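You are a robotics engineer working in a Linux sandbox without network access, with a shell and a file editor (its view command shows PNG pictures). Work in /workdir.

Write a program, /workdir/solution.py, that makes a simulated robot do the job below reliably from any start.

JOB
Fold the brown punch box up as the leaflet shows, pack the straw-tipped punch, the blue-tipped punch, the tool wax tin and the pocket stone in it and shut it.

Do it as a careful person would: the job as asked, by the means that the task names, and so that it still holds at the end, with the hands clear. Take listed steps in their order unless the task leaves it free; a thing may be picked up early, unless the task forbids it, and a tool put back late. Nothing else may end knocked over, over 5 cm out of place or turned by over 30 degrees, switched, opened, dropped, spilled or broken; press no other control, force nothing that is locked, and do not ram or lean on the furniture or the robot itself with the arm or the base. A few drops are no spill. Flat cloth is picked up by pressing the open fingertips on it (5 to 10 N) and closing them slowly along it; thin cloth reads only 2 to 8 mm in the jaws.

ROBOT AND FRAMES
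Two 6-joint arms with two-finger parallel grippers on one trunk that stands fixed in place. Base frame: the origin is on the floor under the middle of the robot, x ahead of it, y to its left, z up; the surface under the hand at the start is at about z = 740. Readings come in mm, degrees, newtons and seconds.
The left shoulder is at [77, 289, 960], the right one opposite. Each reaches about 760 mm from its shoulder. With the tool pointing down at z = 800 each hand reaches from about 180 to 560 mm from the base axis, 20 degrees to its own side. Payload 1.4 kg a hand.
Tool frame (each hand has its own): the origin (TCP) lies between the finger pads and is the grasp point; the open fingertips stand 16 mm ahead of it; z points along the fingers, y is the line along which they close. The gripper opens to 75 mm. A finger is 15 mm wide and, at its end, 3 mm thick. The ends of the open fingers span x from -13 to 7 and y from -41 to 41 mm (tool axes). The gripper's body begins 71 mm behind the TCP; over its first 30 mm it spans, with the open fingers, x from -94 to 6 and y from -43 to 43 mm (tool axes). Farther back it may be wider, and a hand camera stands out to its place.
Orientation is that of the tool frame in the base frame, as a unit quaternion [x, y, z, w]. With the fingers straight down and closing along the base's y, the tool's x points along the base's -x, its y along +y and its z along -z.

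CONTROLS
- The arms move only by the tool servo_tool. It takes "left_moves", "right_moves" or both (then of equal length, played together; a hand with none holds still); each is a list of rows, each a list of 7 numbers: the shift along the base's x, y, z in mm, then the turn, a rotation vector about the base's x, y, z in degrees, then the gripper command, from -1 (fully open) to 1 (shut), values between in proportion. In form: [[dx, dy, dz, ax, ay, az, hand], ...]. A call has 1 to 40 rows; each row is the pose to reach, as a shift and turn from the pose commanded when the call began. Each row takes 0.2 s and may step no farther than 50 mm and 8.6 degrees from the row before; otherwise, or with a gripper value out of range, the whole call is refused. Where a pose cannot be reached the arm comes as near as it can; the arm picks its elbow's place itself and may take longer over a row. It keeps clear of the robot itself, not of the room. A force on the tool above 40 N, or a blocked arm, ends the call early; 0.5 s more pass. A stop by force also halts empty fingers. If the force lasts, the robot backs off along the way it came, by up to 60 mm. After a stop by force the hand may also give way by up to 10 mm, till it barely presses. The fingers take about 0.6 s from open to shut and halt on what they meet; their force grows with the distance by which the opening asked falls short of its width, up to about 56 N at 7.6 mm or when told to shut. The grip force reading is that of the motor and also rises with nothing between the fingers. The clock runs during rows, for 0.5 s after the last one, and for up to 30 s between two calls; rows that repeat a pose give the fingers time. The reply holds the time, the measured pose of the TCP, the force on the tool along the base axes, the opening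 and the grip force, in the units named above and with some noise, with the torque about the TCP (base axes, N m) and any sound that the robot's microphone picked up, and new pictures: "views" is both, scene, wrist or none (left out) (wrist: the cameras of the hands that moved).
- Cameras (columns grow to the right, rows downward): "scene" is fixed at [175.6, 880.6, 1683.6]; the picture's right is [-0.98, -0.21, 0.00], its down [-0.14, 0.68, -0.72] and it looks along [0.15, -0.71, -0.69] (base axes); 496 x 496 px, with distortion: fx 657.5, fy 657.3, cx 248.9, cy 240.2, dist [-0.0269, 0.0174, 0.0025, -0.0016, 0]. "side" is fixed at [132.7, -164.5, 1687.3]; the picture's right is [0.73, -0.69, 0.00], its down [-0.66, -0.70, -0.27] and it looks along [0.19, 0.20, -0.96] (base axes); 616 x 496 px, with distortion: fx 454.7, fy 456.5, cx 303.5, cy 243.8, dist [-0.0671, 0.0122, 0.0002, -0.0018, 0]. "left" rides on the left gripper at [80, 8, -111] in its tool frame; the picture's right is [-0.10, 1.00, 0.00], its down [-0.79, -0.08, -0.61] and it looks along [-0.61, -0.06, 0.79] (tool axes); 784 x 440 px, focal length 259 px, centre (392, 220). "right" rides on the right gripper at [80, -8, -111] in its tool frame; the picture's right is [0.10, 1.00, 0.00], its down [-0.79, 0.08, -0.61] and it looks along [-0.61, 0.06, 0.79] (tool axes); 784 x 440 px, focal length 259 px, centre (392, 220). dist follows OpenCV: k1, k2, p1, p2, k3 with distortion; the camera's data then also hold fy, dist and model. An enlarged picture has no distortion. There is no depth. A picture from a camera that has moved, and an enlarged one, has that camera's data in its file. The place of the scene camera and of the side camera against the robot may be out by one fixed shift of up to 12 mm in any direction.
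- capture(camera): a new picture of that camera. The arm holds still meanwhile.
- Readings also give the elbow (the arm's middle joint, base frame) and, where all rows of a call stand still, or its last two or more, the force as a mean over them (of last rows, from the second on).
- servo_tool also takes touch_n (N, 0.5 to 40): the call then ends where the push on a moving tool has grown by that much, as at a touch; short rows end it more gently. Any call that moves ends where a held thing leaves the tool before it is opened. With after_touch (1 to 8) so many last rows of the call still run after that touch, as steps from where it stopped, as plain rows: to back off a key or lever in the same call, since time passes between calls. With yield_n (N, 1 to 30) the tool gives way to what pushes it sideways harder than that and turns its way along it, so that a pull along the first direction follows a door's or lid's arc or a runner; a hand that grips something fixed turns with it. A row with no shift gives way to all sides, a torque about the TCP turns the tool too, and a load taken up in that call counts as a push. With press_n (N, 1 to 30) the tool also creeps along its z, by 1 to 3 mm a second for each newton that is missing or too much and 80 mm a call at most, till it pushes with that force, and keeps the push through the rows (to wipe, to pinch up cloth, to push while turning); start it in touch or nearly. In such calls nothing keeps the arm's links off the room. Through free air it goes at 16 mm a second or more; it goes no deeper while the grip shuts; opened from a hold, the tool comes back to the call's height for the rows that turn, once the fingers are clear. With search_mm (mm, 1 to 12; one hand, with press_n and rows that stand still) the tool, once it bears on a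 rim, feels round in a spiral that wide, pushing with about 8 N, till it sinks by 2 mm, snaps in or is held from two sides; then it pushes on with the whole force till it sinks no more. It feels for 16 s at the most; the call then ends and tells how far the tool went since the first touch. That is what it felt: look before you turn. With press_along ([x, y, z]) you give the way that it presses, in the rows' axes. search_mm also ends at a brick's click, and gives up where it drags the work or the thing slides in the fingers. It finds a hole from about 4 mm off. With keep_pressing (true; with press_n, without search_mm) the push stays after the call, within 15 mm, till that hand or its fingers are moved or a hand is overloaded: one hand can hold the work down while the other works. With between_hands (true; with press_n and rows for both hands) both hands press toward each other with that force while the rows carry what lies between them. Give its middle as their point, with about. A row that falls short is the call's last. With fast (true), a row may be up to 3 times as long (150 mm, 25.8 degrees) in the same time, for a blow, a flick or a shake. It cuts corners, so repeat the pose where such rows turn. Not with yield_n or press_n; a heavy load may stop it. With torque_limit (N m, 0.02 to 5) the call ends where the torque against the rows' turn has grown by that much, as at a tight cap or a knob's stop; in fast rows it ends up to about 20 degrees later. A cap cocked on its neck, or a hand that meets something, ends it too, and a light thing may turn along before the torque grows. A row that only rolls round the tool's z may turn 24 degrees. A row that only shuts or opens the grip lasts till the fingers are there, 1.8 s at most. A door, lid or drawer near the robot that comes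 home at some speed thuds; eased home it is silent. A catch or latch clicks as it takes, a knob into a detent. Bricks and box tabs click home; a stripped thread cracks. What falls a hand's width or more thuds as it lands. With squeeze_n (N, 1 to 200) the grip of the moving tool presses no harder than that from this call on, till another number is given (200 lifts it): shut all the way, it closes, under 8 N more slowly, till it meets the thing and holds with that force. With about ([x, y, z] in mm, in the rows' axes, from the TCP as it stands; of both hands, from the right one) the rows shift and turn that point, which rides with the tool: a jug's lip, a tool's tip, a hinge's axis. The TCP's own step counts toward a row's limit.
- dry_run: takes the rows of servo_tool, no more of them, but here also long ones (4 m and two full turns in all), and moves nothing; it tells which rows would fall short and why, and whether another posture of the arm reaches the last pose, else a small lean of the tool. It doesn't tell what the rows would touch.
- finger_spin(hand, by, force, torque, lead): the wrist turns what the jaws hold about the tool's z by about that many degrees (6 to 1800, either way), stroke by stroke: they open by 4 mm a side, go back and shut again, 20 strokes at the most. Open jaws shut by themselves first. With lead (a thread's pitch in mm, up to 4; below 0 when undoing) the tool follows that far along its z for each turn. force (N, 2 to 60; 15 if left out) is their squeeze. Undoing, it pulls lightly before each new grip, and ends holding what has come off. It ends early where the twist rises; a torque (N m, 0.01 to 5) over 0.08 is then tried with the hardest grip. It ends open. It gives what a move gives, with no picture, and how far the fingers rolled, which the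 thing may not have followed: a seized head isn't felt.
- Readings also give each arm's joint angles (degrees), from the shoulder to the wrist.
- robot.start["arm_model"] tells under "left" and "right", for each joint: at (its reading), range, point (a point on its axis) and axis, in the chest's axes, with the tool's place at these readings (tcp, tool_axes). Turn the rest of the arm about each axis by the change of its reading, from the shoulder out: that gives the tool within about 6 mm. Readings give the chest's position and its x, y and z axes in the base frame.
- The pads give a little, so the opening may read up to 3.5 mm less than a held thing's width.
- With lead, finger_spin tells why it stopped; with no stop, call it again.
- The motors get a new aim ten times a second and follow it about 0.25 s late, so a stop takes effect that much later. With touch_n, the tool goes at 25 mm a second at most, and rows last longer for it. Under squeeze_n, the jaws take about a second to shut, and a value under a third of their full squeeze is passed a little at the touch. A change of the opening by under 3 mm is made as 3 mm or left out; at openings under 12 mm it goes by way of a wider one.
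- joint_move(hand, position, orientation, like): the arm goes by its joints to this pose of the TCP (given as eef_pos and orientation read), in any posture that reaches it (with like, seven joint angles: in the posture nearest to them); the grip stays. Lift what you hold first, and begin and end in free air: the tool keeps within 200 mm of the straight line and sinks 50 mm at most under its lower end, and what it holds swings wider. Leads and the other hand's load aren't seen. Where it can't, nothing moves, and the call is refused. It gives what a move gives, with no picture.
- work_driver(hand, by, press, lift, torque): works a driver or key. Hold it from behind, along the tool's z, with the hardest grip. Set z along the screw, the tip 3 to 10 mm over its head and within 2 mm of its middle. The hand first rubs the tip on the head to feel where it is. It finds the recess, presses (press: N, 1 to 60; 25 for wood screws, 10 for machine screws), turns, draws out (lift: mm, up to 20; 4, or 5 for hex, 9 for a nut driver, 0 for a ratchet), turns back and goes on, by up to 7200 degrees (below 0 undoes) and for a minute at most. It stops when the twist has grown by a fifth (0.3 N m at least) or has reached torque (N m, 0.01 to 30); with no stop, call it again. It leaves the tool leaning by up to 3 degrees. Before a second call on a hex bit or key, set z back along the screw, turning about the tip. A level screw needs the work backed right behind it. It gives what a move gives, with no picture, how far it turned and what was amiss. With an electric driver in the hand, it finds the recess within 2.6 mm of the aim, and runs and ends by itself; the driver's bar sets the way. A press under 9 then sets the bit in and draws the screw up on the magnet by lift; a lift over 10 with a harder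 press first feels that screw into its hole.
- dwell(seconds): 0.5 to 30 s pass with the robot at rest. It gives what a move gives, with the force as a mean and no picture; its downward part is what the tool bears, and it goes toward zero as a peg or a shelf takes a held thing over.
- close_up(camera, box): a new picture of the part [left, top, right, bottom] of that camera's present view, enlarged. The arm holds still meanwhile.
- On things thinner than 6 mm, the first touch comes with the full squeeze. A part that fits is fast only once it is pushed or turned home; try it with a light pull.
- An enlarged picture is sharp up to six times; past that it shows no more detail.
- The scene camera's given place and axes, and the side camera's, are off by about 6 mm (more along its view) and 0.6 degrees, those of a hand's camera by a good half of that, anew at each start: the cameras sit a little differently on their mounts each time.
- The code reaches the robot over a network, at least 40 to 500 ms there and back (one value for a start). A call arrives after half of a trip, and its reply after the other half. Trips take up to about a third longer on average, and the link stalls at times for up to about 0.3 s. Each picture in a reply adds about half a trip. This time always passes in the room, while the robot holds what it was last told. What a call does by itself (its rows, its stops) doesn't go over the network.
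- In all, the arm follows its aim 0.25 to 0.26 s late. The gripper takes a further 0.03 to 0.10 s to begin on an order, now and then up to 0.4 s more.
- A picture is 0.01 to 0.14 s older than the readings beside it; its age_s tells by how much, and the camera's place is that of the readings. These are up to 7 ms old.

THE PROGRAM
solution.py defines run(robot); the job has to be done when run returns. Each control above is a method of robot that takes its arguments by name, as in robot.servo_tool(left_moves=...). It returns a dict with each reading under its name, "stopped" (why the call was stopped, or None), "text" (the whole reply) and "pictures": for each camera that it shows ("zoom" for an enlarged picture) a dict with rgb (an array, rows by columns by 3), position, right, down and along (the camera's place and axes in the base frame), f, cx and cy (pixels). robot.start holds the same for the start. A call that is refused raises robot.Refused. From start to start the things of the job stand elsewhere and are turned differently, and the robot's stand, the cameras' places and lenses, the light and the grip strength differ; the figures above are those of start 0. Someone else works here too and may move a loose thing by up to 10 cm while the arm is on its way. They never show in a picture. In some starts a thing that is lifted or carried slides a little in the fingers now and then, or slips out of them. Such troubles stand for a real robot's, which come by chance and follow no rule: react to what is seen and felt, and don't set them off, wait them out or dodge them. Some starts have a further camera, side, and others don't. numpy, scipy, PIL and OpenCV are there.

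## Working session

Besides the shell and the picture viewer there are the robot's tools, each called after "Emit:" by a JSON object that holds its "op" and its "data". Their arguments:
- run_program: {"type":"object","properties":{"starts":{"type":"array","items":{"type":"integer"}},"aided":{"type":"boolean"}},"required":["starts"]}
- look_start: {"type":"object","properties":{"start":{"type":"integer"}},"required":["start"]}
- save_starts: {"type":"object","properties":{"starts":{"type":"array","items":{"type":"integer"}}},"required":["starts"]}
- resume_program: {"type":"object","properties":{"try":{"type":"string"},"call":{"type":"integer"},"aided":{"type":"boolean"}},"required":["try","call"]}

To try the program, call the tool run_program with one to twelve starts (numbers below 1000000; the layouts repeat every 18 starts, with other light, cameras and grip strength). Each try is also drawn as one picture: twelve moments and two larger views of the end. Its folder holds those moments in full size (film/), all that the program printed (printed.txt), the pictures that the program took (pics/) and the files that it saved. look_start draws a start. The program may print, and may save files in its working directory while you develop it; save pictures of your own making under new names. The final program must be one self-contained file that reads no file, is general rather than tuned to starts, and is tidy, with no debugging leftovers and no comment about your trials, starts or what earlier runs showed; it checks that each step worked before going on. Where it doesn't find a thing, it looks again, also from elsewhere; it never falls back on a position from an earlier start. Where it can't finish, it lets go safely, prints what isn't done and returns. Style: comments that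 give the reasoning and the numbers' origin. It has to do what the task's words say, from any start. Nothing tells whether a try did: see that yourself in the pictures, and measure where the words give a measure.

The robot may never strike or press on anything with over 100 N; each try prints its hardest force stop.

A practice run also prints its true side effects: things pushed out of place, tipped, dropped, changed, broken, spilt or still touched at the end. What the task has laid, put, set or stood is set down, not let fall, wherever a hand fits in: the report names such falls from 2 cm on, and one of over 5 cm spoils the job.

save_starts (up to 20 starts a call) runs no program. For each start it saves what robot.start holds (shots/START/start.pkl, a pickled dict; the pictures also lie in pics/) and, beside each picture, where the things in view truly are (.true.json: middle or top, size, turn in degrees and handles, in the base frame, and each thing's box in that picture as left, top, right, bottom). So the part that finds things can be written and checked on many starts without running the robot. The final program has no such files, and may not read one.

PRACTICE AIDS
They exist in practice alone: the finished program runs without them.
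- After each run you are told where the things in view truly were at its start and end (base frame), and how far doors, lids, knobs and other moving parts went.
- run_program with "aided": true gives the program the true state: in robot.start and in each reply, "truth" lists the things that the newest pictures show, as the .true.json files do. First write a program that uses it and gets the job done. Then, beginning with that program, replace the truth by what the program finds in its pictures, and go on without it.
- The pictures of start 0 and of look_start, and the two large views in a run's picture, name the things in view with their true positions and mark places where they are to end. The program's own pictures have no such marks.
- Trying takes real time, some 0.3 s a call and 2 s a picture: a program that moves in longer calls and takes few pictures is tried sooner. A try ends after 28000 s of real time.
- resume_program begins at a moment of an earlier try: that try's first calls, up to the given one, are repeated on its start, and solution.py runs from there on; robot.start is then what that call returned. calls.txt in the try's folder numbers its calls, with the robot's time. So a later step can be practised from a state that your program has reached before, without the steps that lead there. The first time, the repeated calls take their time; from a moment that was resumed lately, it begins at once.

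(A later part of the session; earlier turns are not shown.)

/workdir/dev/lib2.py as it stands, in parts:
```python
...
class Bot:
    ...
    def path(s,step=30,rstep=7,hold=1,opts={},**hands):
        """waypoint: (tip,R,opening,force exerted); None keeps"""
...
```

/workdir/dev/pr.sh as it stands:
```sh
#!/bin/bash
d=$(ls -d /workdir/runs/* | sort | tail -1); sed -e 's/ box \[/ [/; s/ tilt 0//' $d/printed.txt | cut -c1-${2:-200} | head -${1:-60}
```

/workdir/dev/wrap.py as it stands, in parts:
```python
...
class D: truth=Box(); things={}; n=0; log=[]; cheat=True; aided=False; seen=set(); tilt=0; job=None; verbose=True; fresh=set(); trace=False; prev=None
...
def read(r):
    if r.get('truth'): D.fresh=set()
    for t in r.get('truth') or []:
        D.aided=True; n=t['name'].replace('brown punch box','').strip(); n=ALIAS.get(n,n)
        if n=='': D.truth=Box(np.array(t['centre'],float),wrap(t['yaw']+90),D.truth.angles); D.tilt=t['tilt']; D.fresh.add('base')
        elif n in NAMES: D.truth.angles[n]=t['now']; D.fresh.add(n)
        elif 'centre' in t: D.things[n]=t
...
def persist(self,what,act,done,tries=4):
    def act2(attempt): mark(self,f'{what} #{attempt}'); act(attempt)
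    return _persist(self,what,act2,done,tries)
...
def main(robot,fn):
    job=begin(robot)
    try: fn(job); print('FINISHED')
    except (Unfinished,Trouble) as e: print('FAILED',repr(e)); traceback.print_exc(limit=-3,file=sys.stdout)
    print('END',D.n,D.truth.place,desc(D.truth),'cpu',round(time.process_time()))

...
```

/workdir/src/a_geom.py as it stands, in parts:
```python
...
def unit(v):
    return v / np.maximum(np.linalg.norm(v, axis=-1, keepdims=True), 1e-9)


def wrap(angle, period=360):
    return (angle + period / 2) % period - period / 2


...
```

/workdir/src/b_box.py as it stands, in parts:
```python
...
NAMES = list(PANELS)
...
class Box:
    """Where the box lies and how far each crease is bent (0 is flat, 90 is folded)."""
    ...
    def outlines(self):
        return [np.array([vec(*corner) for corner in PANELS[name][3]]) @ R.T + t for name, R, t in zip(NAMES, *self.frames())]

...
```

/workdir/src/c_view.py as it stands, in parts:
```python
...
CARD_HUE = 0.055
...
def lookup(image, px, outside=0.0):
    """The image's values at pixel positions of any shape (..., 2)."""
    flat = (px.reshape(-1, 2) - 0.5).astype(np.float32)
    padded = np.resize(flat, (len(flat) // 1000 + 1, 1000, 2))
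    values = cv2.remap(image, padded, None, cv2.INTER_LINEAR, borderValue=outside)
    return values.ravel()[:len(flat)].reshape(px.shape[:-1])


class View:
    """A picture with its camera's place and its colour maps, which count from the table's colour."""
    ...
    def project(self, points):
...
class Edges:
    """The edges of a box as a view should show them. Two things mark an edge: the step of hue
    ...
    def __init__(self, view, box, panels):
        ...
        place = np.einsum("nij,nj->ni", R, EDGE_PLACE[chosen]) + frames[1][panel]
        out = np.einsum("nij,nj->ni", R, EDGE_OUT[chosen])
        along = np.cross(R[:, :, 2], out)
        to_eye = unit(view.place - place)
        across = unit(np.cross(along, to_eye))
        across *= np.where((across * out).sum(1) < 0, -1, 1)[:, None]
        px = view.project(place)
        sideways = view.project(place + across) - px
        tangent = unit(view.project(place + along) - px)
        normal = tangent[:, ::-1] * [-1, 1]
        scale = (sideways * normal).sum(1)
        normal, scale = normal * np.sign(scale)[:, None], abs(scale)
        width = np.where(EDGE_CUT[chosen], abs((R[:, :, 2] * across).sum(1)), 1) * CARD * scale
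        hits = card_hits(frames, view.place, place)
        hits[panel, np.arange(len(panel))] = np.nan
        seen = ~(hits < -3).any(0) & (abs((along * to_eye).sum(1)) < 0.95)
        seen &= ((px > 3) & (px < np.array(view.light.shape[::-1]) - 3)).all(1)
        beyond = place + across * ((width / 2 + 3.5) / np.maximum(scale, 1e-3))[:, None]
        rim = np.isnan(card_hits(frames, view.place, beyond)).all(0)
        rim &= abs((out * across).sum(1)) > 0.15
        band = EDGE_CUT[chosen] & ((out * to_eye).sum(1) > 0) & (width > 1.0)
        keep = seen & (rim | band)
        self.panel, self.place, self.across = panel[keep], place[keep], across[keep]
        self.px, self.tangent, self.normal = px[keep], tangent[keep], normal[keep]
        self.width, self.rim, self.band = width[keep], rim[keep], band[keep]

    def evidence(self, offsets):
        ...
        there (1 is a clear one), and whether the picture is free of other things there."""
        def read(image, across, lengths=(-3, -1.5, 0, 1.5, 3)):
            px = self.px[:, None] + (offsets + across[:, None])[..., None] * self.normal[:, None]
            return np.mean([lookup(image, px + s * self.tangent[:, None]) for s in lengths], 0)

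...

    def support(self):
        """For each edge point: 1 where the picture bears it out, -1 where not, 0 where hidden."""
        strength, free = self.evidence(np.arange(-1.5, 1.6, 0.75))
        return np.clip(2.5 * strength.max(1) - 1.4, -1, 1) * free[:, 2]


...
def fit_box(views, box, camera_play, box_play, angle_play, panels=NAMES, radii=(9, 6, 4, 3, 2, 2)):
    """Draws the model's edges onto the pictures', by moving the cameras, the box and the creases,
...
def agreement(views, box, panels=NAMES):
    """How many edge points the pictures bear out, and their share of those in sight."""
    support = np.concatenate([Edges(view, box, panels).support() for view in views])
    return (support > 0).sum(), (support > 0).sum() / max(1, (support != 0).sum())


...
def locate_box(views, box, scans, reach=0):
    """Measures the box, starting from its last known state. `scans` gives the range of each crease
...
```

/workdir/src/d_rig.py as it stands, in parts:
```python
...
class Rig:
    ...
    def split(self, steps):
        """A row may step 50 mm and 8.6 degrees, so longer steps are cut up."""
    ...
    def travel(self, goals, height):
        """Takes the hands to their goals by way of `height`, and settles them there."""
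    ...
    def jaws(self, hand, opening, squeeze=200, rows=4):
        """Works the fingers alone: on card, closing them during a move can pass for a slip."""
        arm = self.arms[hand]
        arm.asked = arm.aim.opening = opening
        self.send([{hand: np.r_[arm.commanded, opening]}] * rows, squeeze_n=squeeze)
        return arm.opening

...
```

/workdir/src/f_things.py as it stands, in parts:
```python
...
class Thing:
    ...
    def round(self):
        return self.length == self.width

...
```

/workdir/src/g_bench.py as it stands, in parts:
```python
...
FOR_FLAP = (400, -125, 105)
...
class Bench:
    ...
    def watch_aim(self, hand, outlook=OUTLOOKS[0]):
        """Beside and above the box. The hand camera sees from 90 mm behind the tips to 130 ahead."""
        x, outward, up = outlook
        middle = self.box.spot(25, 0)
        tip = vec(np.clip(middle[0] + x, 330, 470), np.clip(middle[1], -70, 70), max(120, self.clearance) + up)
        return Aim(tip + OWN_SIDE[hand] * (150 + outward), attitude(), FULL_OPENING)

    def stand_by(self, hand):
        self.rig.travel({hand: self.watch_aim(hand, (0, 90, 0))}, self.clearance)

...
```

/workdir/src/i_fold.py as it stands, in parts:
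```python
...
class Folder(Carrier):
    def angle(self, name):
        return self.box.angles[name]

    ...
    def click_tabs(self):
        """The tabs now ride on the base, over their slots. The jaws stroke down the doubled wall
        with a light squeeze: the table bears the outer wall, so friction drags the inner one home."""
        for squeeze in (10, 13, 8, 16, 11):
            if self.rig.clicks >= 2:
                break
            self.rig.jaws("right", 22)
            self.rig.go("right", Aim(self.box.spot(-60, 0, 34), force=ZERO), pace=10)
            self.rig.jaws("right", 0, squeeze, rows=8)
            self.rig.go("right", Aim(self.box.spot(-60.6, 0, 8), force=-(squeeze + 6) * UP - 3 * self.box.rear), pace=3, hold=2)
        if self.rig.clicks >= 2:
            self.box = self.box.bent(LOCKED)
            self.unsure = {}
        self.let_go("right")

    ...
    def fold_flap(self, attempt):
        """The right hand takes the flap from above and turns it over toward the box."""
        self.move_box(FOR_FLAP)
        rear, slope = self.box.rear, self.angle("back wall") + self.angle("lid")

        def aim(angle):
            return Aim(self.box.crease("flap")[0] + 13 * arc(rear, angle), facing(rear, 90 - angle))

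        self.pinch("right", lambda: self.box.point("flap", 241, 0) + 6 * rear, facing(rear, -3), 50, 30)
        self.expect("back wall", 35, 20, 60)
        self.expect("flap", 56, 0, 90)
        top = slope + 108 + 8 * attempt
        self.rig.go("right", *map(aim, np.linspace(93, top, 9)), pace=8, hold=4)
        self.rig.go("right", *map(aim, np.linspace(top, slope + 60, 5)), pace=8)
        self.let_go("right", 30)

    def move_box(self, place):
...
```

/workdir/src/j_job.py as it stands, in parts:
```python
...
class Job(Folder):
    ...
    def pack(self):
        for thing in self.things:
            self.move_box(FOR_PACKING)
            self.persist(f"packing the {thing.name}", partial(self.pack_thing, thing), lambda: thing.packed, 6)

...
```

Emit:
{"op": "resume_program", "data": {"try": "060_start13", "call": 288, "aided": true}}

```text
start 13: the program ran to its end; ended at 855 s after 259 calls; force stops 0; side effects: none; picture: runs/067_start13/film.png
truly, at the start (base frame, mm): brown punch box middle [360.0, -50.0, 741.0], turned -93.0 degrees; straw-tipped punch middle [471.0, 128.0, 749.0], turned -31.0 degrees; brown punch box inside top [361.0, -50.0, 743.0], turned -93.0 degrees; blue-tipped punch middle [395.0, 243.0, 748.0], turned -146.0 degrees; tool wax tin middle [406.0, -231.0, 749.0], turned -53.0 degrees; pocket stone middle [499.0, -212.0, 748.0], turned -100.0 degrees; brown punch box right side middle [354.0, -149.0, 741.0], turned to -0.0 degrees (shut 90.0, open 0.0); brown punch box left front ear middle [276.0, 54.0, 741.0], turned to -0.0 degrees (shut 90.0, open 0.0); brown punch box left side middle [365.0, 49.0, 741.0], turned to -0.0 degrees (shut 90.0, open 0.0); brown punch box right back ear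 middle [440.0, -154.0, 741.0], turned to 0.0 degrees (shut 90.0, open 0.0); brown punch box right front ear middle [265.0, -144.0, 741.0], turned to -0.0 degrees (shut 90.0, open 0.0); brown punch box left back ear middle [451.0, 44.0, 741.0], turned to 0.0 degrees (shut 90.0, open 0.0); brown punch box front wall middle [273.0, -45.0, 741.0], turned to -0.0 degrees (shut 90.0, open 0.0); brown punch box back wall middle [446.0, -55.0, 741.0], turned to -0.0 degrees (shut 90.0, open 0.0); brown punch box wall top middle [247.0, -44.0, 741.0], turned to -0.0 degrees (shut 90.0, open 0.0); brown punch box inner wall middle [222.0, -42.0, 741.0], turned to -0.0 degrees (shut 90.0, open 0.0)
truly, at the end (base frame, mm): brown punch box middle [402.0, -125.0, 741.0], turned 15.0 degrees; straw-tipped punch middle [527.0, 249.0, 749.0], turned -91.0 degrees; brown punch box inside top [402.0, -124.0, 743.0], turned 15.0 degrees; blue-tipped punch middle [398.0, 330.0, 748.0], turned 179.0 degrees; tool wax tin middle [328.0, -313.0, 749.0], turned -52.0 degrees; pocket stone middle [509.0, -222.0, 748.0], turned -90.0 degrees; brown punch box lid flap middle [350.0, 72.0, 856.0], turned to -4.4 degrees (shut 90.0, open 0.0); brown punch box right lid wing middle [437.0, 25.0, 822.0], turned to 88.9 degrees (shut 90.0, open 0.0); brown punch box lid middle [365.0, 14.0, 808.0], turned to 0.4 degrees (shut 90.0, open 0.0); brown punch box wall top middle [418.0, -184.0, 787.0], turned to 81.2 degrees (shut 90.0, open 0.0); brown punch box left front ear middle [371.0, -196.0, 764.0], turned to 89.6 degrees (shut 90.0, open 0.0); brown punch box front wall middle [419.0, -187.0, 764.0], turned to 89.4 degrees (shut 90.0, open 0.0); brown punch box inner wall middle [417.0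, -181.0, 765.0], turned to 97.8 degrees (shut 90.0, open 0.0); brown punch box left lid wing middle [298.0, -12.0, 822.0], turned to 88.8 degrees (shut 90.0, open 0.0); brown punch box right front ear middle [464.0, -172.0, 764.0], turned to 89.6 degrees (shut 90.0, open 0.0); brown punch box left side middle [328.0, -145.0, 764.0], turned to 89.9 degrees (shut 90.0, open 0.0)
truly, parts that move: brown punch box right side turns from 90 (shut) to 0 (open) degrees: -0 at the start, -0 to 92 on the way, 89.9 at the end; brown punch box left front ear turns from 90 (shut) to 0 (open) degrees: -0 at the start, -0 to 90 on the way, 89.6 at the end; brown punch box left side turns from 90 (shut) to 0 (open) degrees: -0 at the start, -0 to 92.1 on the way, 89.9 at the end; brown punch box right back ear turns from 90 (shut) to 0 (open) degrees: 0 at the start, 0 to 96.1 on the way, 88.6 at the end; brown punch box right front ear turns from 90 (shut) to 0 (open) degrees: -0 at the start, -0 to 90.5 on the way, 89.6 at the end; brown punch box left back ear turns from 90 (shut) to 0 (open) degrees: 0 at the start, 0 to 96.7 on the way, 94.3 at the end; brown punch box front wall turns from 90 (shut) to 0 (open) degrees: -0 at the start, -0.3 to 90.6 on the way, 89.4 at the end; brown punch box back wall turns from 90 (shut) to 0 (open) degrees: -0 at the start, -0.2 to 90.9 on the way, 39.4 at the end
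 raise_back 249  lbe=94 rbe=89
    ~ 393 outlooks 59  bw=41
  395 persist/look ok n625 0.83 d[-1.6  2.1  0.7] bw=41-1 l=2+2 ls=90+4
MARK folding the left wing #0 call 396 t 699.9
  399 pinch/glance ok n255 0.93 d[-1.5  3.5  0.9] 
    ~ 405 slide 211 [ 455. -107.   99.] 
  410 pinch/glance ok n140 0.77 d[-1.4  5.6 -0.2] iw=99-4
    ~ 416 fold_wing 270  f=-15 lw=159
    ~ 420 fold_wing 271  f=-4 lw=92
    ~ 424 let_go 196  lw=89
  440 persist/look ok n621 0.83 d[1.3 3.1 1. ] ls=90+4 lw=89+4
MARK folding the right wing #0 call 441 t 754.6
  448 pinch/glance ok n209 0.90 d[-0.3  3.4  1.1] lw=89+5
    ~ 454 slide 211 [421. -63. 113.] 
  463 pinch/glance ok n174 0.77 d[-4.4 -0.5  1.3] wt=81-5 iw=99-4 ls=90+4 lw=89+5
    ~ 469 fold_wing 270  f=-16 rw=159
    ~ 473 fold_wing 271  l=0 f=-4 rw=92
    ~ 477 let_go 196  rw=89
  493 persist/look ok n600 0.83 d[-1.4  3.5  0.8] wt=81-6 f=-4+4 rbe=89+4 rw=89+0
MARK folding the flap #0 call 494 t 810.5
MARK moving the box #0 call 495 t 811.6
  504 pinch/glance ok n199 0.87 d[-0.4  0.4  0.3] wt=81-6 f=-4+4 ls=90+4 lw=89+6 rbe=89+5
    ~ 508 pinch 190 [422. -66. 114.] 
    ~ 510 slide 211 [ 402. -125.  105.] 
  524 persist/look ok n593 0.83 d[0.2 3.  0.6] wt=81-8 f=-4+4 lbe=94+4 rbe=89+6 CHEAT
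  !! 525 servo_tool ['right hand out of reach, approached as far as the arm can: row 7 (row 7: the arm would meet the other arm; short by 16.0 mm and 1.0 degrees)'] None
folding the flap: a pose was out of reach; trying again
  534 persist/look ok n597 0.83 d[-0.2  2.   0.5] f=-4+4 lbe=94+5 rbe=89+4
MARK folding the flap #1 call 535 t 845.8
  !! 536 servo_tool ['right hand out of reach, approached as far as the arm can: row 7 (row 7: the arm would meet the other arm; short by 18.0 mm and 1.0 degrees)'] None
folding the flap: a pose was out of reach; trying again
  547 persist/look ok n590 0.83 d[-1.   2.4  0.5] f=-4+4 lbe=94+4 rbe=89+5
FAILED Unfinished('folding the flap')
Traceback (most recent call last):
  File "solution.py", line 10, in f
    job.persist("folding the flap", job.fold_flap, lambda: job.angle("flap") > 45,2)
    ~~~~~~~~~~~^^^^^^^^^^^^^^^^^^^^^^^^^^^^^^^^^^^^^^^^^^^^^^^^^^^^^^^^^^^^^^^^^^^^^
  File "/workdir/dev/wrap.py", line 78, in persist
    return _persist(self,what,act2,done,tries)
  File "/workdir/src/g_bench.py", line 101, in persist
    raise Unfinished(what)
g_bench.Unfinished: folding the flap
END 547 [ 402. -125.  105.] fw=89 wt=81 iw=98 bw=39 f=-4 ls=90 lfe=90 lbe=94 lw=89 rs=90 rfe=90 rbe=89 rw=89 cpu 9
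```

```bash
cd /workdir; dev/pr.sh 32 150 | grep -v pinch/; python3 - <<'E'
s=open('src/i_fold.py').read()
s=s.replace('''        self.move_box(FOR_FLAP)
''','''        self.move_box(FOR_FLAP)
        self.stand_by("left", 180)
''')
s=s.replace('''            if self.rig.clicks >= 2:
                break
            self.rig.jaws("right", 22)''','''            clicked = self.rig.clicks >= 2
            self.rig.jaws("right", 22)''')
s=s.replace('''- 3 * self.box.rear), pace=3, hold=2)
''','''- 3 * self.box.rear), pace=3, hold=2)
            if clicked:
                break
''')
open('src/i_fold.py','w').write(s)
s=open('src/g_bench.py').read()
s=s.replace('''    def stand_by(self, hand):
        self.rig.travel({hand: self.watch_aim(hand, (0, 90, 0))}''','''    def stand_by(self, hand, outward=90):
        self.rig.travel({hand: self.watch_aim(hand, (0, outward, 0))}''')
open('src/g_bench.py','w').write(s)
E
cat > solution.py <<'E'
import sys; sys.path[:0]=['/workdir/dev']
from wrap import *
def f(job):
    D.trace=True
    job.persist("folding the flap", job.fold_flap, lambda: job.angle("flap") > 45,2)
    D.trace=False
    job.pack()
    D.trace=True
    job.persist("shutting the lid", job.shut_lid, job.is_shut,1)
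def run(robot): main(robot,f)
E
```

```text
  292 pin/glance ok n236 0.94 d[-2.3  1.2  0.7] ls=82+4 lfe=83-7 rbe=89+4
  307 f/look ok n653 0.89 d[-1.3 -0.2  0.6] ls=92+4 lfe=83-6 rs=92+0
MARK locking the front wall #0 call 308 t 556.0
  322 pin/glance ok n219 0.79 d[ 0.1 -1.3  1.8] fw=2+5
  !! 343 servo_tool ['heard: click, click'] None
  352 persist/look ok n638 0.88 d[-1.6  2.3  1. ] wt=80+4 ls=90+4
MARK raising the back wall #0 call 353 t 649.0
    ~ 355 over 44 [386. -50.  89.] fw=89 wt=80 iw=99 ls=90 lfe=90 lbe=94 rs=90 rfe=90 rbe=89
    ~ 364 pinch 190 [386. -52.  90.] 
    ~ 366 slide 211 [ 386. -111.   90.] 
  373 raise_back/glance ok n152 0.91 d[-1.1  0.3  0.4] iw=100-5
    ~ 375 raise_back 243 [ 384. -116.   90.] 
    ~ 379 raise_back 245 [ 386. -115.   89.] l=7
    ~ 381 raise_back 246  bw=91 l=16 lbe=97 rbe=96
    ~ 383 raise_back 248  l=2
    ~ 385 raise_back 249  lbe=94 rbe=89
    ~ 393 outlooks 59  bw=41
  395 persist/look ok n625 0.83 d[-1.6  2.1  0.7] bw=41-1 l=2+2 ls=90+4
MARK folding the left wing #0 call 396 t 699.9
    ~ 405 slide 211 [ 455. -107.   99.] 
    ~ 416 fold_wing 270  f=-15 lw=159
    ~ 420 fold_wing 271  f=-4 lw=92
    ~ 424 let_go 196  lw=89
  440 persist/look ok n621 0.83 d[1.3 3.1 1. ] ls=90+4 lw=89+4
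MARK folding the right wing #0 call 441 t 754.6
    ~ 454 slide 211 [421. -63. 113.] 
```

Emit:
{"op": "resume_program", "data": {"try": "067_start13", "call": 535, "aided": true}}

```text
start 13: the program ran to its end; ended at 1151 s after 239 calls; force stops 0; side effects: none; picture: runs/068_start13/film.png
truly, at the start (base frame, mm): brown punch box middle [360.0, -50.0, 741.0], turned -93.0 degrees; straw-tipped punch middle [471.0, 128.0, 749.0], turned -31.0 degrees; brown punch box inside top [361.0, -50.0, 743.0], turned -93.0 degrees; blue-tipped punch middle [395.0, 243.0, 748.0], turned -146.0 degrees; tool wax tin middle [406.0, -231.0, 749.0], turned -53.0 degrees; pocket stone middle [499.0, -212.0, 748.0], turned -100.0 degrees; brown punch box right side middle [354.0, -149.0, 741.0], turned to -0.0 degrees (shut 90.0, open 0.0); brown punch box left front ear middle [276.0, 54.0, 741.0], turned to -0.0 degrees (shut 90.0, open 0.0); brown punch box left side middle [365.0, 49.0, 741.0], turned to -0.0 degrees (shut 90.0, open 0.0); brown punch box right back ear middle [440.0, -154.0, 741.0], turned to 0.0 degrees (shut 90.0, open 0.0); brown punch box right front ear middle [265.0, -144.0, 741.0], turned to -0.0 degrees (shut 90.0, open 0.0); brown punch box left back ear middle [451.0, 44.0, 741.0], turned to 0.0 degrees (shut 90.0, open 0.0); brown punch box front wall middle [273.0, -45.0, 741.0], turned to -0.0 degrees (shut 90.0, open 0.0); brown punch box back wall middle [446.0, -55.0, 741.0], turned to -0.0 degrees (shut 90.0, open 0.0); brown punch box wall top middle [247.0, -44.0, 741.0], turned to -0.0 degrees (shut 90.0, open 0.0); brown punch box inner wall middle [222.0, -42.0, 741.0], turned to -0.0 degrees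 (shut 90.0, open 0.0)
truly, at the end (base frame, mm): brown punch box middle [387.0, -51.0, 741.0], turned -1.0 degrees; brown punch box inside top [387.0, -49.0, 743.0], turned -1.0 degrees; brown punch box wall top middle [386.0, -112.0, 787.0], turned to 80.6 degrees (shut 90.0, open 0.0); brown punch box front wall middle [386.0, -115.0, 764.0], turned to 89.4 degrees (shut 90.0, open 0.0); brown punch box inner wall middle [386.0, -108.0, 765.0], turned to 98.3 degrees (shut 90.0, open 0.0); brown punch box lid flap middle [386.0, -103.0, 762.0], turned to 83.7 degrees (shut 90.0, open 0.0); brown punch box left front ear middle [338.0, -110.0, 764.0], turned to 89.6 degrees (shut 90.0, open 0.0); brown punch box back wall middle [389.0, 15.0, 764.0], turned to 87.4 degrees (shut 90.0, open 0.0); brown punch box lid middle [387.0, -44.0, 783.0], turned to 95.8 degrees (shut 90.0, open 0.0); brown punch box left back ear middle [338.0, 12.0, 764.0], turned to 89.4 degrees (shut 90.0, open 0.0); brown punch box right side middle [464.0, -52.0, 764.0], turned to 89.8 degrees (shut 90.0, open 0.0); brown punch box right lid wing middle [460.0, -47.0, 766.0], turned to 88.2 degrees (shut 90.0, open 0.0); brown punch box left side middle [311.0, -49.0, 764.0], turned to 89.8 degrees (shut 90.0, open 0.0); brown punch box left lid wing middle [315.0, -44.0, 766.0], turned to 88.2 degrees (shut 90.0, open 0.0); folded blue t-shirt middle [486.0, 498.0, 749.0], turned -91.0 degrees; folded blue t-shirt middle [490.0, 508.0, 769.0], turned -89.0 degrees
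truly, parts that move: brown punch box right side turns from 90 (shut) to 0 (open) degrees: -0 at the start, -0 to 92 on the way, 89.8 at the end; brown punch box left front ear turns from 90 (shut) to 0 (open) degrees: -0 at the start, -0 to 90 on the way, 89.6 at the end; brown punch box left side turns from 90 (shut) to 0 (open) degrees: -0 at the start, -0 to 92.1 on the way, 89.8 at the end; brown punch box right back ear turns from 90 (shut) to 0 (open) degrees: 0 at the start, 0 to 96.1 on the way, 89.4 at the end; brown punch box right front ear turns from 90 (shut) to 0 (open) degrees: -0 at the start, -0 to 90.5 on the way, 89.6 at the end; brown punch box left back ear turns from 90 (shut) to 0 (open) degrees: 0 at the start, 0 to 96.7 on the way, 89.4 at the end; brown punch box front wall turns from 90 (shut) to 0 (open) degrees: -0 at the start, -0.3 to 90.6 on the way, 89.4 at the end; brown punch box back wall turns from 90 (shut) to 0 (open) degrees: -0 at the start, -0.2 to 90.9 on the way, 87.4 at the end
+4
    ~ 549 pinch 190 [ 402. -118.  105.] bw=33 l=5 f=62
    ~ 551 fold_flap 289 [ 415. -115.  109.] f=113
    ~ 553 fold_flap 290 [ 405. -131.  106.] l=2 f=70
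    ~ 557 let_go 196  f=60
  565 persist/look ok n690 0.88 d[-1.2  1.7  1. ] bw=34+0 f=60-3
MARK moving the box #0 call 566 t 880.0
  572 pinch/glance ok n207 0.90 d[-0.4  1.1  0.5] lbe=94+5 lw=89+5 rbe=88+5
  583 persist/look ok n565 0.81 d[-1.5  0.6  0.4] rbe=88+6
MARK packing the straw-tipped punch #0 call 584 t 907.8
  carry 590 straw-tipped punch left [521.8 250.2   9.5] 270 ([527.0, 249.0, 749.0], -91.0) -> [(array([412.3, -34.1,   3. ]), np.float64(120.4198627543054))]
  613 persist/look ok n566 0.80 d[-0.8  1.2  0.5] lbe=94+4 rbe=88+5
MARK packing the blue-tipped punch #0 call 614 t 951.4
  carry 619 blue-tipped punch left [391.9 333.3   8.5] 181 ([398.0, 330.0, 748.0], 179.0) -> [(array([392.3, -45.7,   3. ]), np.float64(120.53224440815524))]
  641 persist/look ok n545 0.80 d[-1.3  1.3  0.4] lbe=94+5 rbe=86+7
MARK packing the tool wax tin #0 call 642 t 992.3
  carry 650 tool wax tin right [ 333.8 -312.2    9. ] 0 ([328.0, -313.0, 749.0], -52.0) -> [(array([340.6, -31.6,   3. ]), np.float64(120.43679086159236))]
  669 persist/look ok n544 0.83 d[-0.8  0.5  1.1] lbe=92+5 rbe=85+9 rw=89-4 CHEAT
MARK packing the pocket stone #0 call 670 t 1031.1
  carry 677 pocket stone right [ 507.  -220.4    8. ] 94 ([509.0, -222.0, 748.0], -90.0) -> [(array([362. , -91.3,   3. ]), np.float64(120.07936962577583))]
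  701 persist/look ok n557 0.82 d[-0.7  0.3  1. ] lbe=92+6 rw=89-5
MARK shutting the lid #0 call 702 t 1074.2
MARK moving the box #0 call 703 t 1075.3
    ~ 705 stand_by 54 [375. -57.  29.] lbe=92 rbe=85
  712 pinch/glance ok n237 0.88 d[-1.5  1.6  1. ] lbe=92+6 rw=89-4
    ~ 718 slide 211 [387. -51.  89.] iw=100
  728 persist/look ok n628 0.86 d[-0.9  0.9  0.2] l=1+5 ls=90+4 lbe=92+7
    ~ 740 shut_lid 56  bw=91 l=60
    ~ 742 shut_lid 59  rbe=90
    ~ 748 shut_lid 66  f=67
    ~ 750 shut_lid 66  l=62 f=82
    ~ 752 shut_lid 66  f=98
    ~ 754 shut_lid 66  f=114
    ~ 756 shut_lid 66  l=67 f=121
    ~ 758 shut_lid 66  l=74
    ~ 760 shut_lid 66  bw=86 l=84 f=112
    ~ 762 shut_lid 67  l=87 f=97
    ~ 764 shut_lid 69  f=90
    ~ 766 shut_lid 71  l=96 f=84
    ~ 768 shut_lid 72  lbe=89
  774 persist/look ok n670 0.92 d[-1.2  2.6  0.4] bw=87+4 l=96-10 f=84-29 lbe=89+10 CHEAT
FINISHED
END 774 [387. -51.  89.] fw=89 wt=81 iw=98 bw=87 l=96 f=84 ls=90 lfe=90 lbe=89 lw=88 rs=90 rfe=90 rbe=89 rw=88 cpu 12
```

View /workdir/runs/068_start13/film.png

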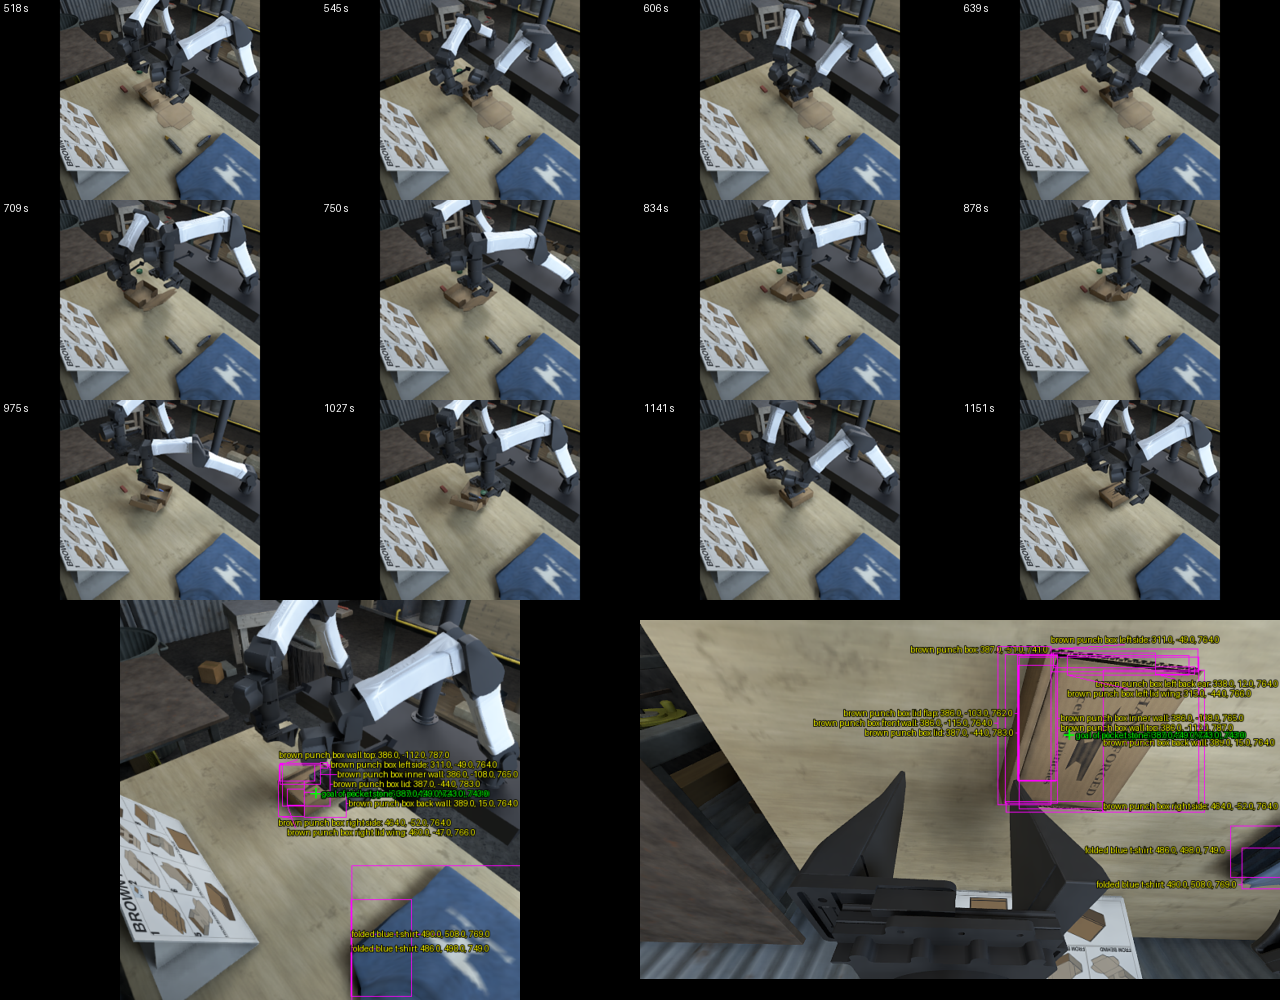

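```bash
cd /workdir; dev/pr.sh 8 170; ls runs/068_start13/pics | grep -v side | grep png | tail -12 | tr '\n' ' '
```

```text
MARK folding the flap #0 call 536 t 846.9
    ~ 538 stand_by 54 [ 402. -125.  105.] fw=89 wt=81 iw=98 bw=39 f=-4 ls=90 lfe=90 lbe=94 lw=89 rs=90 rfe=90 rbe=89 rw=89
  545 pinch/glance ok n251 0.86 d[1.6 0.6 0. ] f=-4+4 ls=90+5 lw=89+4
    ~ 549 pinch 190 [ 402. -118.  105.] bw=33 l=5 f=62
    ~ 551 fold_flap 289 [ 415. -115.  109.] f=113
    ~ 553 fold_flap 290 [ 405. -131.  106.] l=2 f=70
    ~ 557 let_go 196  f=60
  565 persist/look ok n690 0.88 d[-1.2  1.7  1. ] bw=34+0 f=60-3
725_right.png 730_left.png 731_right.png 737_right.png 752_right.png 756_left.png 757_right.png 769_right.png 784_left.png 785_right.png 831_left.png 832_right.png 
```

```bash
cd /workdir; cat > dev/vw.py <<'E'
import sys,pickle,glob; sys.path[:0]=['/workdir/src','/workdir/dev']
from j_job import *
np.set_printoptions(suppress=True,linewidth=200,precision=1)
def short(n): return ''.join(w[0] for w in n.split())
def load(run):
    out=[]
    for p in glob.glob(f'/workdir/runs/{run}*/views.pkl'):
        with open(p,'rb') as f:
            while True:
                try: out.append(pickle.load(f))
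                except EOFError: break
    return out
def mk(raw):
    V=[]
    for rgb,place,axes,table in raw:
        V.append(View(dict(rgb=rgb,position=place+TABLE_TOP,right=axes[:,0],down=axes[:,1],along=axes[:,2],f=raw_f,cx=392,cy=220),table))
    return V
raw_f=259.
def draw(v,box,z=3,pad=15,pts=True):
    E=Edges(v,box,NAMES); s=E.support(); allp=np.vstack([v.project(o) for o in box.outlines()]); H,W=v.rgb.shape[:2]
    x0,y0=np.clip(allp.min(0)-pad,0,[W-50,H-50]).astype(int); x1,y1=np.clip(allp.max(0)+pad,[x0+50,y0+50],[W,H]).astype(int)
    im=cv2.resize(np.clip(v.rgb[y0:y1,x0:x1]*(200/np.percentile(v.rgb,97)),0,255).astype(np.uint8),None,fx=z,fy=z,interpolation=cv2.INTER_CUBIC)
    if pts:
        for p,q,b in zip(E.px,s,E.band): cv2.circle(im,tuple(np.round((p-[x0,y0])*z).astype(int)),2,((0,255,0) if b else (0,255,255)) if q>0 else (255,0,0) if q<0 else (0,0,255),-1)
    return im
def save(ims,cols=2,name='/workdir/dev/m1.png'):
    h=max(i.shape[0] for i in ims); w=max(i.shape[1] for i in ims); out=np.zeros((h*((len(ims)+cols-1)//cols),w*cols,3),np.uint8)
    for k,i in enumerate(ims): out[k//cols*h:k//cols*h+i.shape[0],k%cols*w:k%cols*w+i.shape[1]]=i
    cv2.imwrite(name,out[...,::-1]); print(out.shape)
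E
python3 - <<'E'
import json,glob
for f in ['runs/068_start13/pics/831_left.json','runs/068_start13/pics/832_right.json']: print({k:v for k,v in json.load(open(f)).items() if k in('f','cx','cy','fy','dist')})
for f in sorted(glob.glob('shots/*/pics/000_left.json'))[:20]: d=json.load(open(f)); print(d['f'],d['cx'],d['cy'],d.get('dist'),end=' | ')
E
```

```text
{'f': 258.9, 'cx': 392.0, 'cy': 220.0}
{'f': 258.9, 'cx': 392.0, 'cy': 220.0}
258.9 392.0 220.0 None | 258.9 392.0 220.0 None | 258.9 392.0 220.0 None | 258.9 392.0 220.0 None | 258.9 392.0 220.0 None | 258.9 392.0 220.0 None | 258.9 392.0 220.0 None | 258.9 392.0 220.0 None | 258.9 392.0 220.0 None | 258.9 392.0 220.0 None | 258.9 392.0 220.0 None | 258.9 392.0 220.0 None | 258.9 392.0 220.0 None | 258.9 392.0 220.0 None | 258.9 392.0 220.0 None | 258.9 392.0 220.0 None | 258.9 392.0 220.0 None | 258.9 392.0 220.0 None | 
```

```bash
cd /workdir; export OMP_NUM_THREADS=1; sed -i 's/raw_f=259./raw_f=258.9/' dev/vw.py; cat > dev/t13.py <<'E'
from vw import *
R=load('067'); r=R[1]; n,raw,before,unsure,tr,who=r; V=mk(raw); print(n,who)
b=fit_box(V,tr,(0.7,.15),(8,3),{})[0]; print(b.place-tr.place)
b2=locate_box(mk(raw),tr,{}); print({short(k):round(b2.angles[k]-tr.angles[k],1) for k in NAMES}, b2.place-tr.place)
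save([draw(v,b,3) for v in V],1)
E
cd dev; python3 t13.py
```

```text
307 f/look
[-1.4 -0.   0.6]
{'b': 0.0, 'fw': 0.0, 'wt': np.float64(0.0), 'iw': 0.0, 'bw': np.float64(-0.3), 'l': np.float64(0.6), 'f': 0.0, 'ls': np.float64(4.3), 'lfe': np.float64(2.3), 'lbe': np.float64(1.3), 'lw': np.float64(0.1), 'rs': np.float64(-0.1), 'rfe': np.float64(-0.8), 'rbe': np.float64(-0.8), 'rw': 0.0} [-1.3 -0.3  0.6]
(1506, 1521, 3)
```

View /workdir/dev/m1.png

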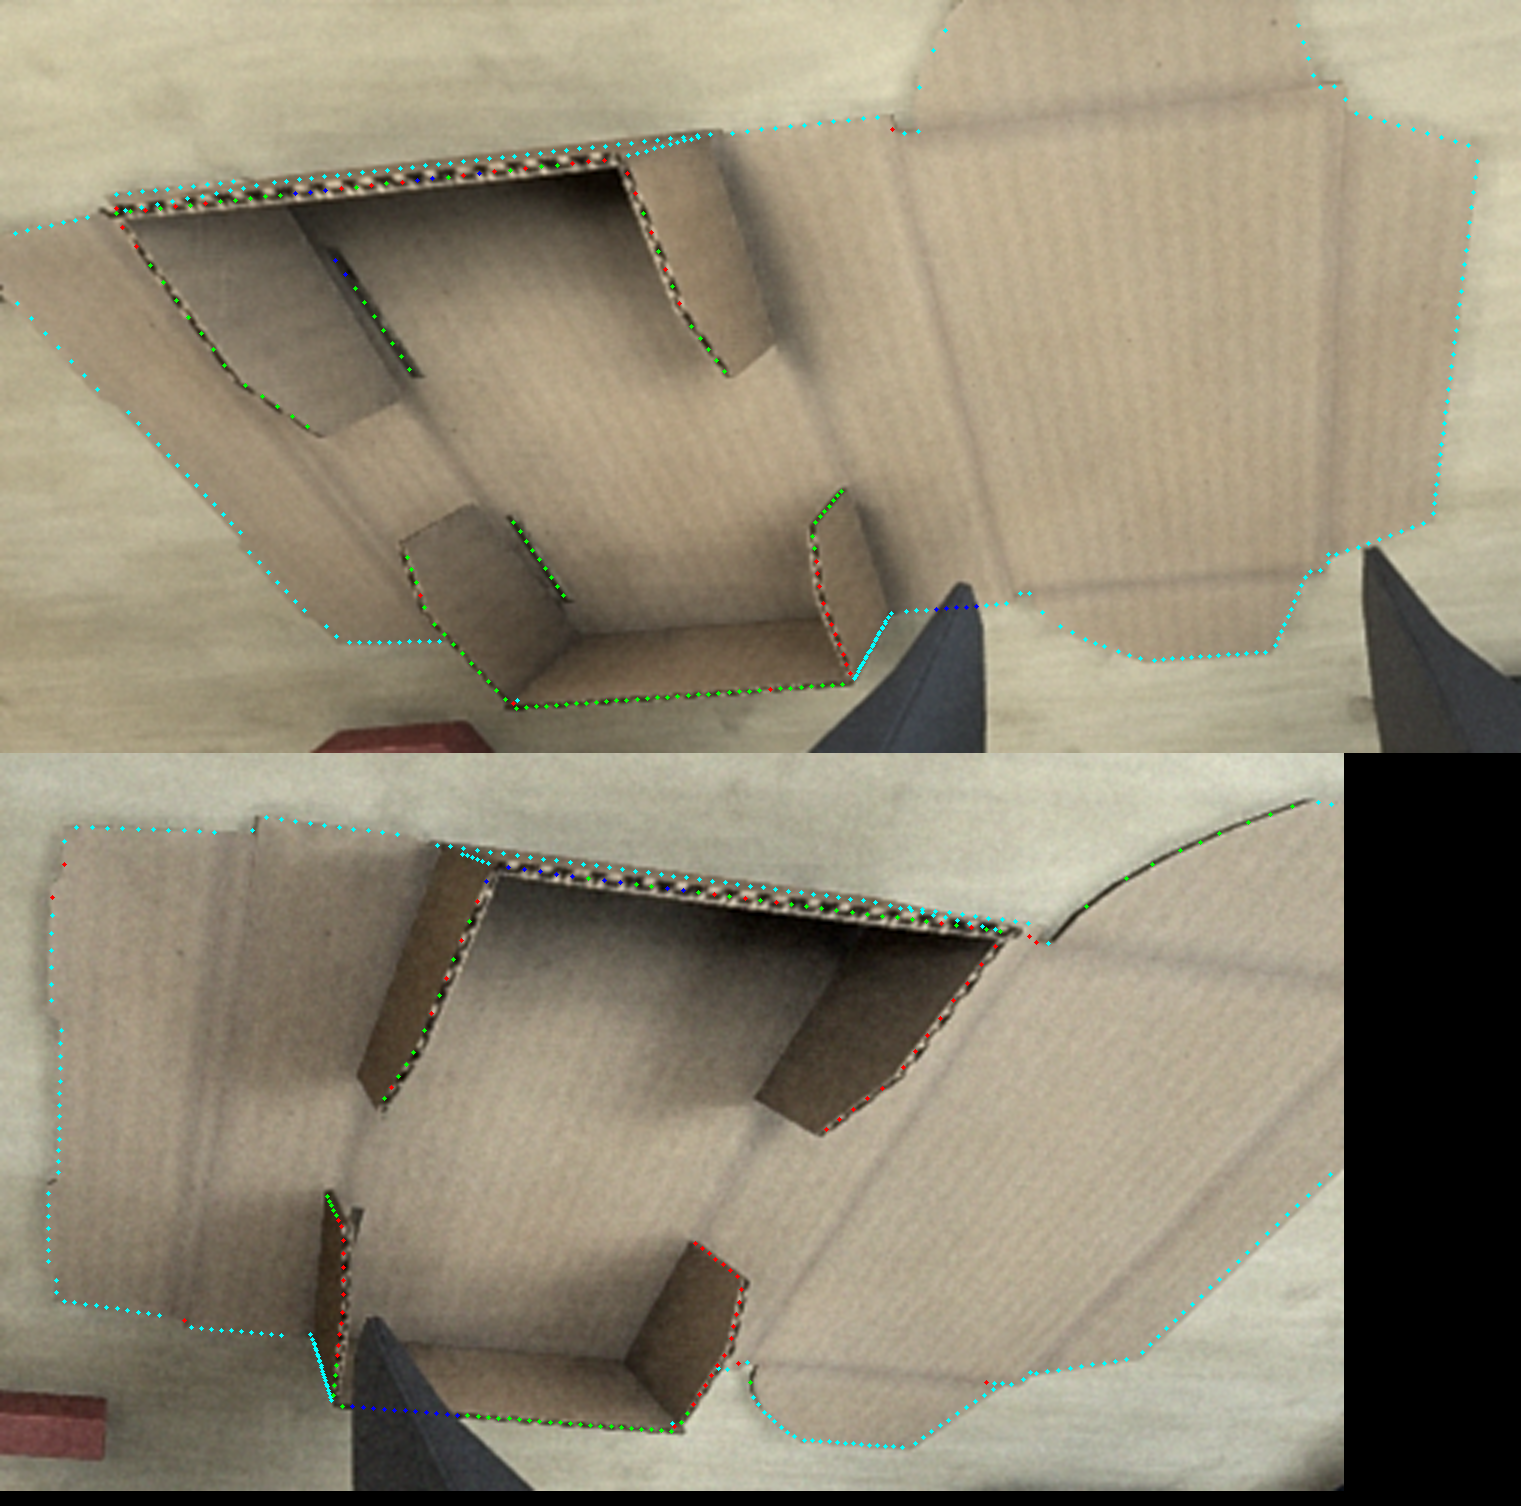

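```bash
cd /workdir; export OMP_NUM_THREADS=1; cat > dev/t14.py <<'E'
from vw import *
import time
from multiprocessing import Pool
R=[r for run in sys.argv[1:] for r in load(run)]
seen=set(); R=[r for r in R if not (hash(r[1][0][0][::9,::9].tobytes()) in seen or seen.add(hash(r[1][0][0][::9,::9].tobytes())))]
def one(k):
    n,raw,before,unsure,tr,who=R[k]; rng=np.random.default_rng(k)
    ang={m:(a+rng.normal()*3 if abs(a)>10 else 0) for m,a in tr.angles.items()}
    for m in ('front wall','wall top','inner wall'):
        if tr.angles['inner wall']>90: ang[m]=tr.angles[m]
    b0=Box(tr.centre+vec(*rng.normal(size=2)*3),tr.yaw+rng.normal(),ang)
    sc={m:r for m,r in unsure.items() if m not in('front wall','wall top','inner wall')}
    V=mk(raw); b=locate_box(V,b0,sc); return len(V),wrap(b.place-tr.place),{m:b.angles[m]-tr.angles[m] for m in NAMES if abs(tr.angles[m])>10 or m in sc},agreement(V,b),sc,n,who
t=time.time()
with Pool(2) as p: O=p.map(one,range(len(R)))
print(len(R),time.time()-t)
for nv in (2,1):
    o=[x for x in O if x[0]==nv]; P=np.array([x[1] for x in o]); print(nv,'views',len(o),'pose',P.mean(0),P.std(0),'share %.2f min %.2f'%(np.mean([x[3][1] for x in o]),min(x[3][1] for x in o)))
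    print('  ',' '.join(f"{short(m)}:{np.mean(e):+.1f}±{np.std(e):.1f}/{max(e,key=abs):.0f}" for m in NAMES for e in [[x[2][m] for x in o if m in x[2]]] if e))
for x in O:
    bad={short(m):round(e) for m,e in x[2].items() if abs(e)>(6 if x[0]==2 else 9)}
    if bad or x[3][1]<.65: print(x[5],x[6],x[1],bad,[short(m) for m in x[4]],'%.2f'%x[3][1])
E
cd dev; python3 t14.py 060 067 068; cp ../src/c_view.py /tmp/c_view_old.py; python3 - <<'E'
s=open('/workdir/src/c_view.py').read()
a=s.index('        def read(image, across, lengths'); b=s.index('    def support(self)')
s=s[:a]+'''        def read(image, across, lengths=np.linspace(-1, 1, 6)):
            px = self.px[:, None] + (offsets + across[:, None])[..., None] * self.normal[:, None]
            return lookup(image, px + np.multiply.outer(lengths, self.stretch)[:, :, None])

        view, half = self.view, self.width / 2
        free = np.minimum(read(view.clear, half + 2.5, [0]), read(view.clear, -half - 2.5, [0]))[0] > 0.5
        hue = (read(view.red, half - 2) - read(view.red, half + 2)).mean(0) / (0.8 * CARD_HUE)
        inside = (read(view.light, half * 0.4) + read(view.light, -half * 0.4)) / 2
        sides = np.array([read(view.light, half + 1.2), read(view.light, -half - 1.2)])
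        dark = (0.7 * sides.mean(1).min(0) + 0.3 * sides.mean(1).max(0) - inside.mean(0)) / 0.2
        fluted = (inside.std(0) - sides.std(1).mean(0)) / 0.1
        band = np.maximum(dark, 0.15 * dark) + fluted + 0.3 * np.clip(hue, -1, 1) * self.rim[:, None]
        return np.where(self.band[:, None], band, hue) * free, free

'''+s[b:]
s=s.replace('''        tangent = unit(view.project(place + along) - px)
        normal = tangent[:, ::-1] * [-1, 1]''','''        tangent = view.project(place + along) - px
        stretch = unit(tangent) * np.maximum(3, 3.2 * np.linalg.norm(tangent, axis=1, keepdims=True))
        normal = unit(tangent)[:, ::-1] * [-1, 1]''')
s=s.replace("self.px, self.tangent, self.normal = px[keep], tangent[keep], normal[keep]","self.px, self.stretch, self.normal = px[keep], stretch[keep], normal[keep]")
s=s.replace("free = np.minimum(read(view.clear, half + 2.5, [0]), read(view.clear, -half - 2.5, [0]))[0] > 0.5","free = np.minimum(read(view.clear, half + 2.5, [0.0]), read(view.clear, -half - 2.5, [0.0]))[0] > 0.5")
open('/workdir/src/c_view.py','w').write(s)
E
grep -n "tangent" ../src/*.py | grep -v c_view; python3 t14.py 060 067 068
```

```text
62 10.020158052444458
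2 views 29 pose [-1.6  1.2  0.7] [1.4 0.9 0.3] share 0.86 min 0.70
   fw:+0.1±1.5/3 wt:-0.2±0.3/-1 iw:-0.0±0.0/-0 bw:+0.5±1.1/4 l:-4.7±4.9/-10 f:-2.3±5.0/-15 ls:+2.1±2.4/4 lfe:-0.8±3.1/-6 lbe:+1.2±3.0/7 lw:+0.9±3.5/8 rs:-0.3±2.2/-10 rfe:-0.4±2.9/8 rbe:+1.1±2.7/6 rw:-1.2±2.8/-7
1 views 33 pose [-1.9  0.6  0.7] [2.1 1.3 0.4] share 0.87 min 0.73
   fw:+0.9±2.5/7 wt:-0.7±1.6/-5 iw:-0.0±0.0/-0 bw:+1.0±1.4/3 f:-3.1±0.3/-3 ls:+1.6±2.5/5 lfe:-1.8±3.0/-7 lbe:+0.3±2.6/6 lw:+2.2±3.1/5 rs:-0.2±1.4/-4 rfe:+0.6±2.8/6 rbe:+0.8±3.2/11 rw:-0.5±2.8/-4
226 persist/look [-3.1  1.4  0.4] {'rs': -10} ['ls'] 0.79
257 push_ear/glance [-0.7 -0.1  1.1] {'rbe': 11} ['rbe'] 0.92
339 persist/look [-2.2  0.4  1. ] {'rbe': 6} ['rs'] 0.88
307 f/look [-1.3 -0.3  0.6] {'lbe': 7} ['ls', 'rs'] 0.87
583 persist/look [-1.6  0.6  0.4] {'rfe': 8, 'rw': -7} [] 0.81
774 persist/look [-1.2  2.6  0.4] {'l': -10, 'f': -15, 'lw': 8} ['bw', 'l', 'f'] 0.95
62 9.981325626373291
2 views 29 pose [-1.6  1.4  0.7] [1.3 0.9 0.2] share 0.92 min 0.83
   fw:-0.5±1.5/-3 wt:-0.3±0.5/-2 iw:-0.0±0.0/-0 bw:+0.8±1.2/4 l:-5.2±4.4/-10 f:-1.6±5.3/-15 ls:+0.8±2.8/4 lfe:-0.7±3.0/-6 lbe:-0.2±1.4/-4 lw:-0.1±3.7/8 rs:-0.2±0.8/3 rfe:-0.2±2.7/8 rbe:+0.2±1.6/6 rw:-0.9±2.2/-5
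1 views 33 pose [-1.9  0.9  0.7] [2.  1.4 0.4] share 0.91 min 0.77
   fw:-0.0±1.9/3 wt:-0.8±1.7/-5 iw:-0.0±0.0/-0 bw:+1.2±1.5/4 f:-3.1±0.3/-3 ls:+0.5±2.3/5 lfe:-1.9±3.2/-7 lbe:-0.3±1.9/-6 lw:+2.2±3.0/5 rs:-0.0±1.0/4 rfe:-0.2±2.3/6 rbe:+0.3±2.6/11 rw:-1.0±2.5/-4
257 push_ear/glance [-0.4  0.1  1.2] {'rbe': 11} ['rbe'] 0.92
306 persist/look [-1.5 -0.3  0.7] {'lfe': -6} ['ls', 'rs'] 0.93
339 persist/look [-2.5  0.5  1. ] {'rbe': 6} ['rs'] 0.92
307 f/look [-1.3  0.   0.6] {'lfe': -6} ['ls', 'rs'] 0.94
583 persist/look [-1.4  1.1  0.6] {'rfe': 8} [] 0.87
774 persist/look [-1.2  2.7  0.4] {'l': -10, 'f': -15, 'lw': 8} ['bw', 'l', 'f'] 0.97
```

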